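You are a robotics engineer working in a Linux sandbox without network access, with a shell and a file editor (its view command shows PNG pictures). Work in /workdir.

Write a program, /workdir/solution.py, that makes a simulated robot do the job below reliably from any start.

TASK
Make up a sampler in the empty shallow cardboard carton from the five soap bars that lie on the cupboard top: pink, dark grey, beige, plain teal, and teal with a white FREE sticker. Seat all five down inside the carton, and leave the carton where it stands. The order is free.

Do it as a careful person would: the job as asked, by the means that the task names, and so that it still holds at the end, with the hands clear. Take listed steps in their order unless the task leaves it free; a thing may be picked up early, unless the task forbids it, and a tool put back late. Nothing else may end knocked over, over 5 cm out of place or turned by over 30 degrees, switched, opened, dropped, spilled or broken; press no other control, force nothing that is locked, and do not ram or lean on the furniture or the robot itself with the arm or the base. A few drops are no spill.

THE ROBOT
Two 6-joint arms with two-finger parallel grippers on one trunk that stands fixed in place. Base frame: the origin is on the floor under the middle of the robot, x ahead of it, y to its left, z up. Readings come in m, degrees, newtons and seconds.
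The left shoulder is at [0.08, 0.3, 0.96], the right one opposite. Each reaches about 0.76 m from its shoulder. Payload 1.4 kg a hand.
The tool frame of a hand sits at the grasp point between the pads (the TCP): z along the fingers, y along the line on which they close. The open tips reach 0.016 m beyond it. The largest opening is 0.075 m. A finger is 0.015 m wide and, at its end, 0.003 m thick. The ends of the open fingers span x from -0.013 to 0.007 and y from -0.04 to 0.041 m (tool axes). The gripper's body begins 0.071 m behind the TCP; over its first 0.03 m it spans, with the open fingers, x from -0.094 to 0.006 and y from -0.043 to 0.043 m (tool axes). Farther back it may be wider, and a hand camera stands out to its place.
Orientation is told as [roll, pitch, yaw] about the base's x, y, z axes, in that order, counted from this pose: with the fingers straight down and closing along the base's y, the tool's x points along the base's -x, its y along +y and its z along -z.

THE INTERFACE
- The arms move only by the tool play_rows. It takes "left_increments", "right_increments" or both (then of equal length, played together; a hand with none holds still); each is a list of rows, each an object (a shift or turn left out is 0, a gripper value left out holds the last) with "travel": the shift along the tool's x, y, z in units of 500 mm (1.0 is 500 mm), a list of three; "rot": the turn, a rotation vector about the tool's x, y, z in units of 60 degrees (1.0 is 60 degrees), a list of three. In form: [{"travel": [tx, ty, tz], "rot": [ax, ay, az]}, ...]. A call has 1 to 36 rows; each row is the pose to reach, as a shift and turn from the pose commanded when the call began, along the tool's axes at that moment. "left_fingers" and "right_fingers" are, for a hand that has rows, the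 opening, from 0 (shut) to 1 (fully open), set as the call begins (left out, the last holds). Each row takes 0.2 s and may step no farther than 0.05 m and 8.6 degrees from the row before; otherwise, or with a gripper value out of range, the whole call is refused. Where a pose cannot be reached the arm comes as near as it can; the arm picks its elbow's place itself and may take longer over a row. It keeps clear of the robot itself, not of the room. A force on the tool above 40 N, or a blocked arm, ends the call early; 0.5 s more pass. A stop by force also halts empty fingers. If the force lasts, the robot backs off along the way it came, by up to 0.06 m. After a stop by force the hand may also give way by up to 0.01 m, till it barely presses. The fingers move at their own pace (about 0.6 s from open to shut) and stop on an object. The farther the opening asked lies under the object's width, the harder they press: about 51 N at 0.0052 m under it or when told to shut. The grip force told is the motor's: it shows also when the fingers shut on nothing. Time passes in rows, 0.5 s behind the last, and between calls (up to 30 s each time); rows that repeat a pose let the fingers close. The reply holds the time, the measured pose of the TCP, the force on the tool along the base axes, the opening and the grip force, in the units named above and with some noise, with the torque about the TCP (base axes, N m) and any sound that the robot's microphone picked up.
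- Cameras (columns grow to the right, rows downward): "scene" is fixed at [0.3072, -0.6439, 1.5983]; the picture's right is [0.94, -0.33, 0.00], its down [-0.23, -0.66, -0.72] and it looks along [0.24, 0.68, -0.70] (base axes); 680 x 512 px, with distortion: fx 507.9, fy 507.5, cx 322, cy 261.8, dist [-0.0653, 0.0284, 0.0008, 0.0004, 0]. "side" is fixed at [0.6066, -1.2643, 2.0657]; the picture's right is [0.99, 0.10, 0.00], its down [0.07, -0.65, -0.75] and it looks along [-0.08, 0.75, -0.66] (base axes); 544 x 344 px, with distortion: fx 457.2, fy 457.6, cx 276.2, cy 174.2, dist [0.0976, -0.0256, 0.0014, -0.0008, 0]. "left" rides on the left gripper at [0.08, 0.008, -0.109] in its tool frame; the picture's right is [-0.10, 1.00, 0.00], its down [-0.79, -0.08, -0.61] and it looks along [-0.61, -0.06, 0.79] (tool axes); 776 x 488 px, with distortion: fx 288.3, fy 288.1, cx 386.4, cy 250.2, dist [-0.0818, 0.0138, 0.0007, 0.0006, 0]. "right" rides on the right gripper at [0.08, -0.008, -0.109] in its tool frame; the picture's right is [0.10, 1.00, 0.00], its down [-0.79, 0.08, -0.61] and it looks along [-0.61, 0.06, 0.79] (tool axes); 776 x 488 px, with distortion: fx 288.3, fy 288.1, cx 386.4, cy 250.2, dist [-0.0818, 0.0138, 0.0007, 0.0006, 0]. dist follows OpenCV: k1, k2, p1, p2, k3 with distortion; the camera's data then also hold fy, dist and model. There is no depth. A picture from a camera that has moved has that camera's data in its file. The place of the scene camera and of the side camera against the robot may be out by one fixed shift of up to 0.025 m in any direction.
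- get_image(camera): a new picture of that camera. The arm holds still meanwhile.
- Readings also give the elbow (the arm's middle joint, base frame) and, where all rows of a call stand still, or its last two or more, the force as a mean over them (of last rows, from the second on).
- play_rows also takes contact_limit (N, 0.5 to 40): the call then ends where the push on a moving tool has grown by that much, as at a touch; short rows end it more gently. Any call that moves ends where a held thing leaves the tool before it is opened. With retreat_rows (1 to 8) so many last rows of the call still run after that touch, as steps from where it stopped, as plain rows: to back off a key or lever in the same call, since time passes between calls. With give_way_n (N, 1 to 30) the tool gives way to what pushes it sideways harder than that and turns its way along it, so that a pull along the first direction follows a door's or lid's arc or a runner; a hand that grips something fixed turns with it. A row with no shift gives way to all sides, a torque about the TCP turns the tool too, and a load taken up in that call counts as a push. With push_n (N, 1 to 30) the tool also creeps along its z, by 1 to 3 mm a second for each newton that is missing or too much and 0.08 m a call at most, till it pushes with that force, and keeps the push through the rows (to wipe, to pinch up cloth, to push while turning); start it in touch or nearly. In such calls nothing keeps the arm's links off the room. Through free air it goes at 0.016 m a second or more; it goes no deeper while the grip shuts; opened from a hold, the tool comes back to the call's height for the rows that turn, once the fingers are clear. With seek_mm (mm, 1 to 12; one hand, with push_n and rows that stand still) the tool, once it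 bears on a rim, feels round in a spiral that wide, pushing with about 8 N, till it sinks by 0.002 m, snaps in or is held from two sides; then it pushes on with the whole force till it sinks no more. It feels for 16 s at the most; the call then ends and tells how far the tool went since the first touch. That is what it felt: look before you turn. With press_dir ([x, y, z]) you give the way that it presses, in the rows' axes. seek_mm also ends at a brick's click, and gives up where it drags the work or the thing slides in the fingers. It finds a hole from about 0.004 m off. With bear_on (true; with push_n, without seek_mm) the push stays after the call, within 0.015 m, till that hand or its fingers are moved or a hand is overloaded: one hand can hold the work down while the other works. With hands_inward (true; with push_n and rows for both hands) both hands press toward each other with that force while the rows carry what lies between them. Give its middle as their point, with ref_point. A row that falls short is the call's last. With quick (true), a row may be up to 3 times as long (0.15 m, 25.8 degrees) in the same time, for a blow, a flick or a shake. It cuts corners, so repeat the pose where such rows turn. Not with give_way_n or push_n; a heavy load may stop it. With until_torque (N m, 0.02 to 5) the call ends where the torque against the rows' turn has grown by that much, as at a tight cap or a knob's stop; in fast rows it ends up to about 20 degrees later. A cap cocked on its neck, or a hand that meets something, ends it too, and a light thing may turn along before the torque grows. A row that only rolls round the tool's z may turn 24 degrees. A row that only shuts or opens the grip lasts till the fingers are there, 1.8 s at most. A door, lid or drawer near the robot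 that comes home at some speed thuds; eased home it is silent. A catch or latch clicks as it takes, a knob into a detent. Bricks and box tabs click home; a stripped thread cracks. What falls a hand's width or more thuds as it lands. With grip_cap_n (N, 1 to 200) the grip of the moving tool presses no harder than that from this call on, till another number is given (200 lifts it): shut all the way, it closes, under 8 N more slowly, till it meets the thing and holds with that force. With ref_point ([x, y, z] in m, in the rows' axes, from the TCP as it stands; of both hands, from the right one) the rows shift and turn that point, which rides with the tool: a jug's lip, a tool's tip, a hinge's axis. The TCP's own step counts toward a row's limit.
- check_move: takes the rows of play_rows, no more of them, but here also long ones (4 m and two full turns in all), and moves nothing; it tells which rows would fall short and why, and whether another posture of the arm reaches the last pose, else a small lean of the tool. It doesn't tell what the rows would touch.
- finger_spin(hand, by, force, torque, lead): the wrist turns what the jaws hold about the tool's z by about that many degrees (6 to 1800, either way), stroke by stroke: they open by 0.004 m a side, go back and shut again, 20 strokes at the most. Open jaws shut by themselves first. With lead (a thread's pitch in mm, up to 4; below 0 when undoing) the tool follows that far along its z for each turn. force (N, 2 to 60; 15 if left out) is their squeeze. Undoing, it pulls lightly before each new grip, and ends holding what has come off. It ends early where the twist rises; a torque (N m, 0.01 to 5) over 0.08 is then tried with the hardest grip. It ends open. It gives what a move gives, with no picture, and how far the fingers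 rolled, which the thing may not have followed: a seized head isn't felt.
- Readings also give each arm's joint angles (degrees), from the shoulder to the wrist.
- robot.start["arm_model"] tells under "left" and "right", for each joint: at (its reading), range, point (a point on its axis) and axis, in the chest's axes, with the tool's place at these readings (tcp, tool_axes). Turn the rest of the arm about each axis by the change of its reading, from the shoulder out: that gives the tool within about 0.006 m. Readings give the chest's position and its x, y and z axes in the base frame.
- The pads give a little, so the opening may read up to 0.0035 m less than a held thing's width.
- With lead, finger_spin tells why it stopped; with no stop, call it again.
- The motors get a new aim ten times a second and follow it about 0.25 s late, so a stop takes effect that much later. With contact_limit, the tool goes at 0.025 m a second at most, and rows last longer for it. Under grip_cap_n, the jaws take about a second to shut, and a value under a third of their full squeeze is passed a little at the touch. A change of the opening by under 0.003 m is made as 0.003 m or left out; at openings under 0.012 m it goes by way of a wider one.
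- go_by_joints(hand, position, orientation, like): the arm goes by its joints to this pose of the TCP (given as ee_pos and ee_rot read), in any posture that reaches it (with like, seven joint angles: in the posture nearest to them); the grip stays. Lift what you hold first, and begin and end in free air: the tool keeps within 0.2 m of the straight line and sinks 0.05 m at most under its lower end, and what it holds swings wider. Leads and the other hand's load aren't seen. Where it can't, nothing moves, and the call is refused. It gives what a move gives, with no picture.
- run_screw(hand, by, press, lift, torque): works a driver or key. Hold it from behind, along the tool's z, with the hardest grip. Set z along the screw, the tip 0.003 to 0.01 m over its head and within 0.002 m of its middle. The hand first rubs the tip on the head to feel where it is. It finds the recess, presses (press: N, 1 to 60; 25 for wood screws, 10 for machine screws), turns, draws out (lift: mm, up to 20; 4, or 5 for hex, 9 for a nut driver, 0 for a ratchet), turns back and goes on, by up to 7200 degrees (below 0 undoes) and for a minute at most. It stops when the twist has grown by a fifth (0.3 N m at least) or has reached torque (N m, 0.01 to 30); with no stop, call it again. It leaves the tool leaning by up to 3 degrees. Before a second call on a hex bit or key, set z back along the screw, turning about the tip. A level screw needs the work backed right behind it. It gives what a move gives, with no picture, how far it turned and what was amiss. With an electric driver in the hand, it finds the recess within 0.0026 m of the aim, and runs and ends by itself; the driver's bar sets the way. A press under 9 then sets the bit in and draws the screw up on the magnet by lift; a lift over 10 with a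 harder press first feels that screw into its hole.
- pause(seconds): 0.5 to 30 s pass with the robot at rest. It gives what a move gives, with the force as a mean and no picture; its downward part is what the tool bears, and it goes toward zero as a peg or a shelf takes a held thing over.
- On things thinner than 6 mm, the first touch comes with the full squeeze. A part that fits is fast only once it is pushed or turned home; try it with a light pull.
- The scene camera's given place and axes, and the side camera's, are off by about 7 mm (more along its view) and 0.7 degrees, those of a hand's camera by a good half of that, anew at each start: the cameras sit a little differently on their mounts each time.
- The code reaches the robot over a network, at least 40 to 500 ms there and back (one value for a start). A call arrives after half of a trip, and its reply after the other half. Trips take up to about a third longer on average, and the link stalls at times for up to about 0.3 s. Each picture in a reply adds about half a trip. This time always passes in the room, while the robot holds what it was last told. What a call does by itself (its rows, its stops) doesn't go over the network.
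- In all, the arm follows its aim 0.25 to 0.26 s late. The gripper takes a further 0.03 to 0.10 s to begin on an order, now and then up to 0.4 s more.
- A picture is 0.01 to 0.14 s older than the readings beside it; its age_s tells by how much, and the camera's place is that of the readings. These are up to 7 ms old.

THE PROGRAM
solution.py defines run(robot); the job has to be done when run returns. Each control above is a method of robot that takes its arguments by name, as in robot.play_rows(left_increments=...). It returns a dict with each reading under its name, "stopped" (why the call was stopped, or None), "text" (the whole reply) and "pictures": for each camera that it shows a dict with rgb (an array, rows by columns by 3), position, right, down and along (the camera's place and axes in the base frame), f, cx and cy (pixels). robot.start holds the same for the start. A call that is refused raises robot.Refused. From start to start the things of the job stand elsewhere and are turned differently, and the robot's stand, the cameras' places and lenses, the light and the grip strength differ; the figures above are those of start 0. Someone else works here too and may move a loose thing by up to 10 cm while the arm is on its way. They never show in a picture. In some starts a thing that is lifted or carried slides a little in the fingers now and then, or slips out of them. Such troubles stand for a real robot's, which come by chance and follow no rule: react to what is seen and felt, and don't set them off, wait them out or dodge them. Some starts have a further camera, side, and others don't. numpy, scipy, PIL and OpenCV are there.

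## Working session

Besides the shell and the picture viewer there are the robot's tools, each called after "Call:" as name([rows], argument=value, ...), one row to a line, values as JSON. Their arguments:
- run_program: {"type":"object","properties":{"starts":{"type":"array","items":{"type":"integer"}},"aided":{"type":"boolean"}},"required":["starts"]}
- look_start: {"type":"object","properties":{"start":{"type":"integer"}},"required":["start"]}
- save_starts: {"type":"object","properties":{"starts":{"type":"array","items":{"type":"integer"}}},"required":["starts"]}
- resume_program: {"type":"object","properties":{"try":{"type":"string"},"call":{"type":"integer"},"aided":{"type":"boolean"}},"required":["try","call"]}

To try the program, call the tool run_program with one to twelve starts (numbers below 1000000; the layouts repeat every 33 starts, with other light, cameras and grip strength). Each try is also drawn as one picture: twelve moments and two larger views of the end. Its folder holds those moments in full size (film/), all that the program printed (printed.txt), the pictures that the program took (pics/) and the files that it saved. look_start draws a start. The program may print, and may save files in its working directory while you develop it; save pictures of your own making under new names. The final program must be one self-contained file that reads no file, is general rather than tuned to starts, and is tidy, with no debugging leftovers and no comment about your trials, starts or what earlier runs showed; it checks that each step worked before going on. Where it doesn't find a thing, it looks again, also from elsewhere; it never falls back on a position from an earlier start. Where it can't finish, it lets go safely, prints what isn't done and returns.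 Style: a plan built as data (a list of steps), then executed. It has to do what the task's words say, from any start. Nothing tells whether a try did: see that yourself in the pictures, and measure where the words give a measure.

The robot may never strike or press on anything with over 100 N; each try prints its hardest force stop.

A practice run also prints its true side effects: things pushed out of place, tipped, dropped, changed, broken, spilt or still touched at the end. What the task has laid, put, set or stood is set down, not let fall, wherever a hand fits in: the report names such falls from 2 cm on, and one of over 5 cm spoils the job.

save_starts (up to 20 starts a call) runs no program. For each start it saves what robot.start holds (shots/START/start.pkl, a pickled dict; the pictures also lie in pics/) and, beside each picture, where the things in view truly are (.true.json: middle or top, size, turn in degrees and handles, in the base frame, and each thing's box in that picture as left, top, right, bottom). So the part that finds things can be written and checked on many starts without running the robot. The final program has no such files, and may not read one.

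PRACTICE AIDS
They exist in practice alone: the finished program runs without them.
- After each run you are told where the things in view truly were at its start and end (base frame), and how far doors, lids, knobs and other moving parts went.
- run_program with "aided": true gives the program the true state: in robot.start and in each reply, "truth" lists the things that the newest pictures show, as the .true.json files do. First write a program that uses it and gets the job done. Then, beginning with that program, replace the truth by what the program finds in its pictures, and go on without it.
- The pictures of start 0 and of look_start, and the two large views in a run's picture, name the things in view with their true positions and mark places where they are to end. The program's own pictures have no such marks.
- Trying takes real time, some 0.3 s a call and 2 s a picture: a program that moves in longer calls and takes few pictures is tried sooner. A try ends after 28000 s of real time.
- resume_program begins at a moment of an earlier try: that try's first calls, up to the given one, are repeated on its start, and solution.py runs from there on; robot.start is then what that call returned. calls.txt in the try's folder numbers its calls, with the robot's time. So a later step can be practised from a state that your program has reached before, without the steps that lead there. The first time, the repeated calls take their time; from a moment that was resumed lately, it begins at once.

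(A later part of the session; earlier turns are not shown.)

View /workdir/runs/044_start4053/film.png

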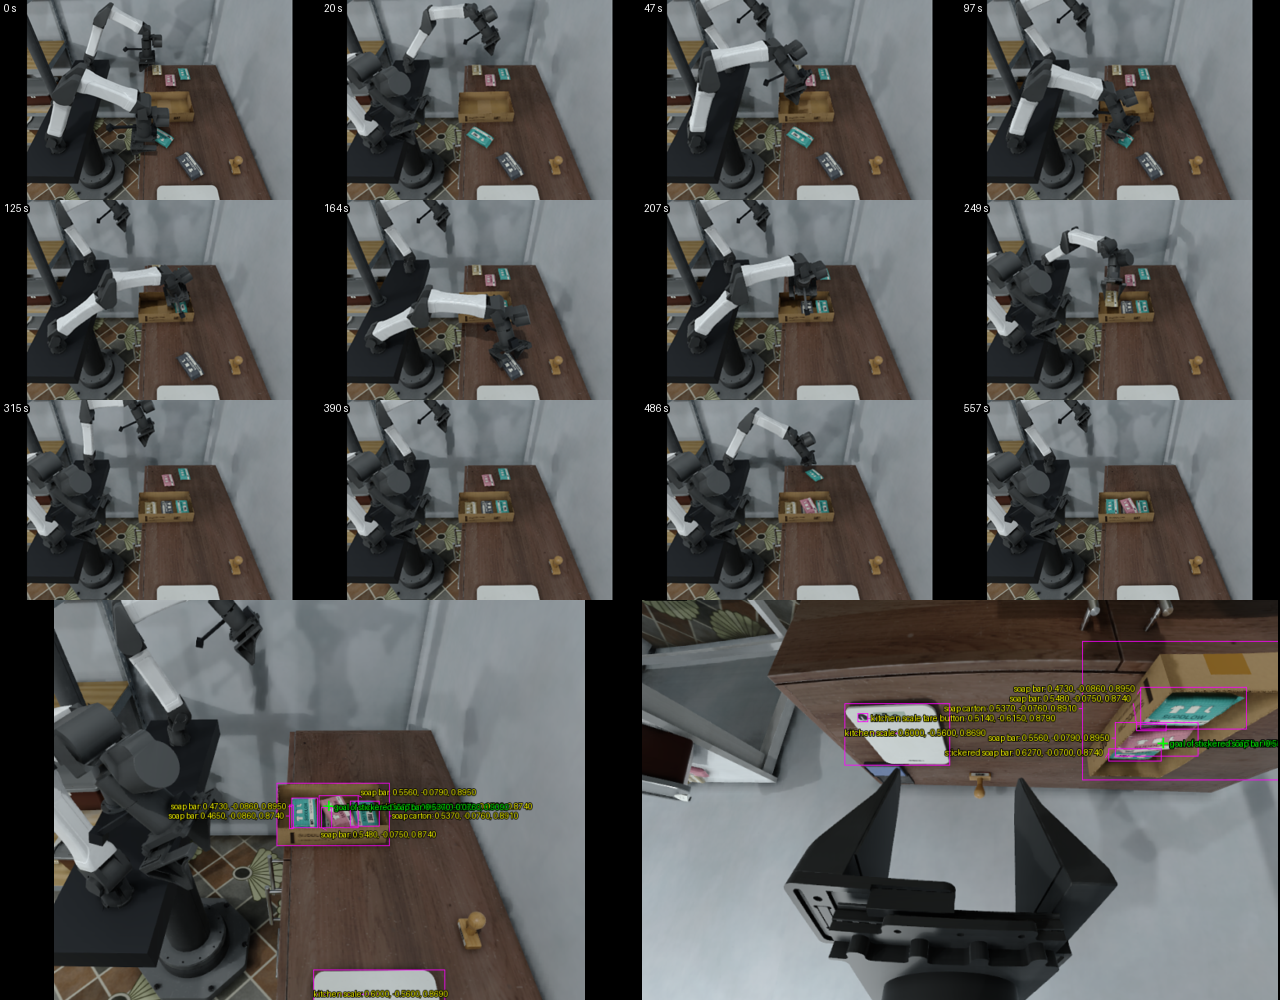

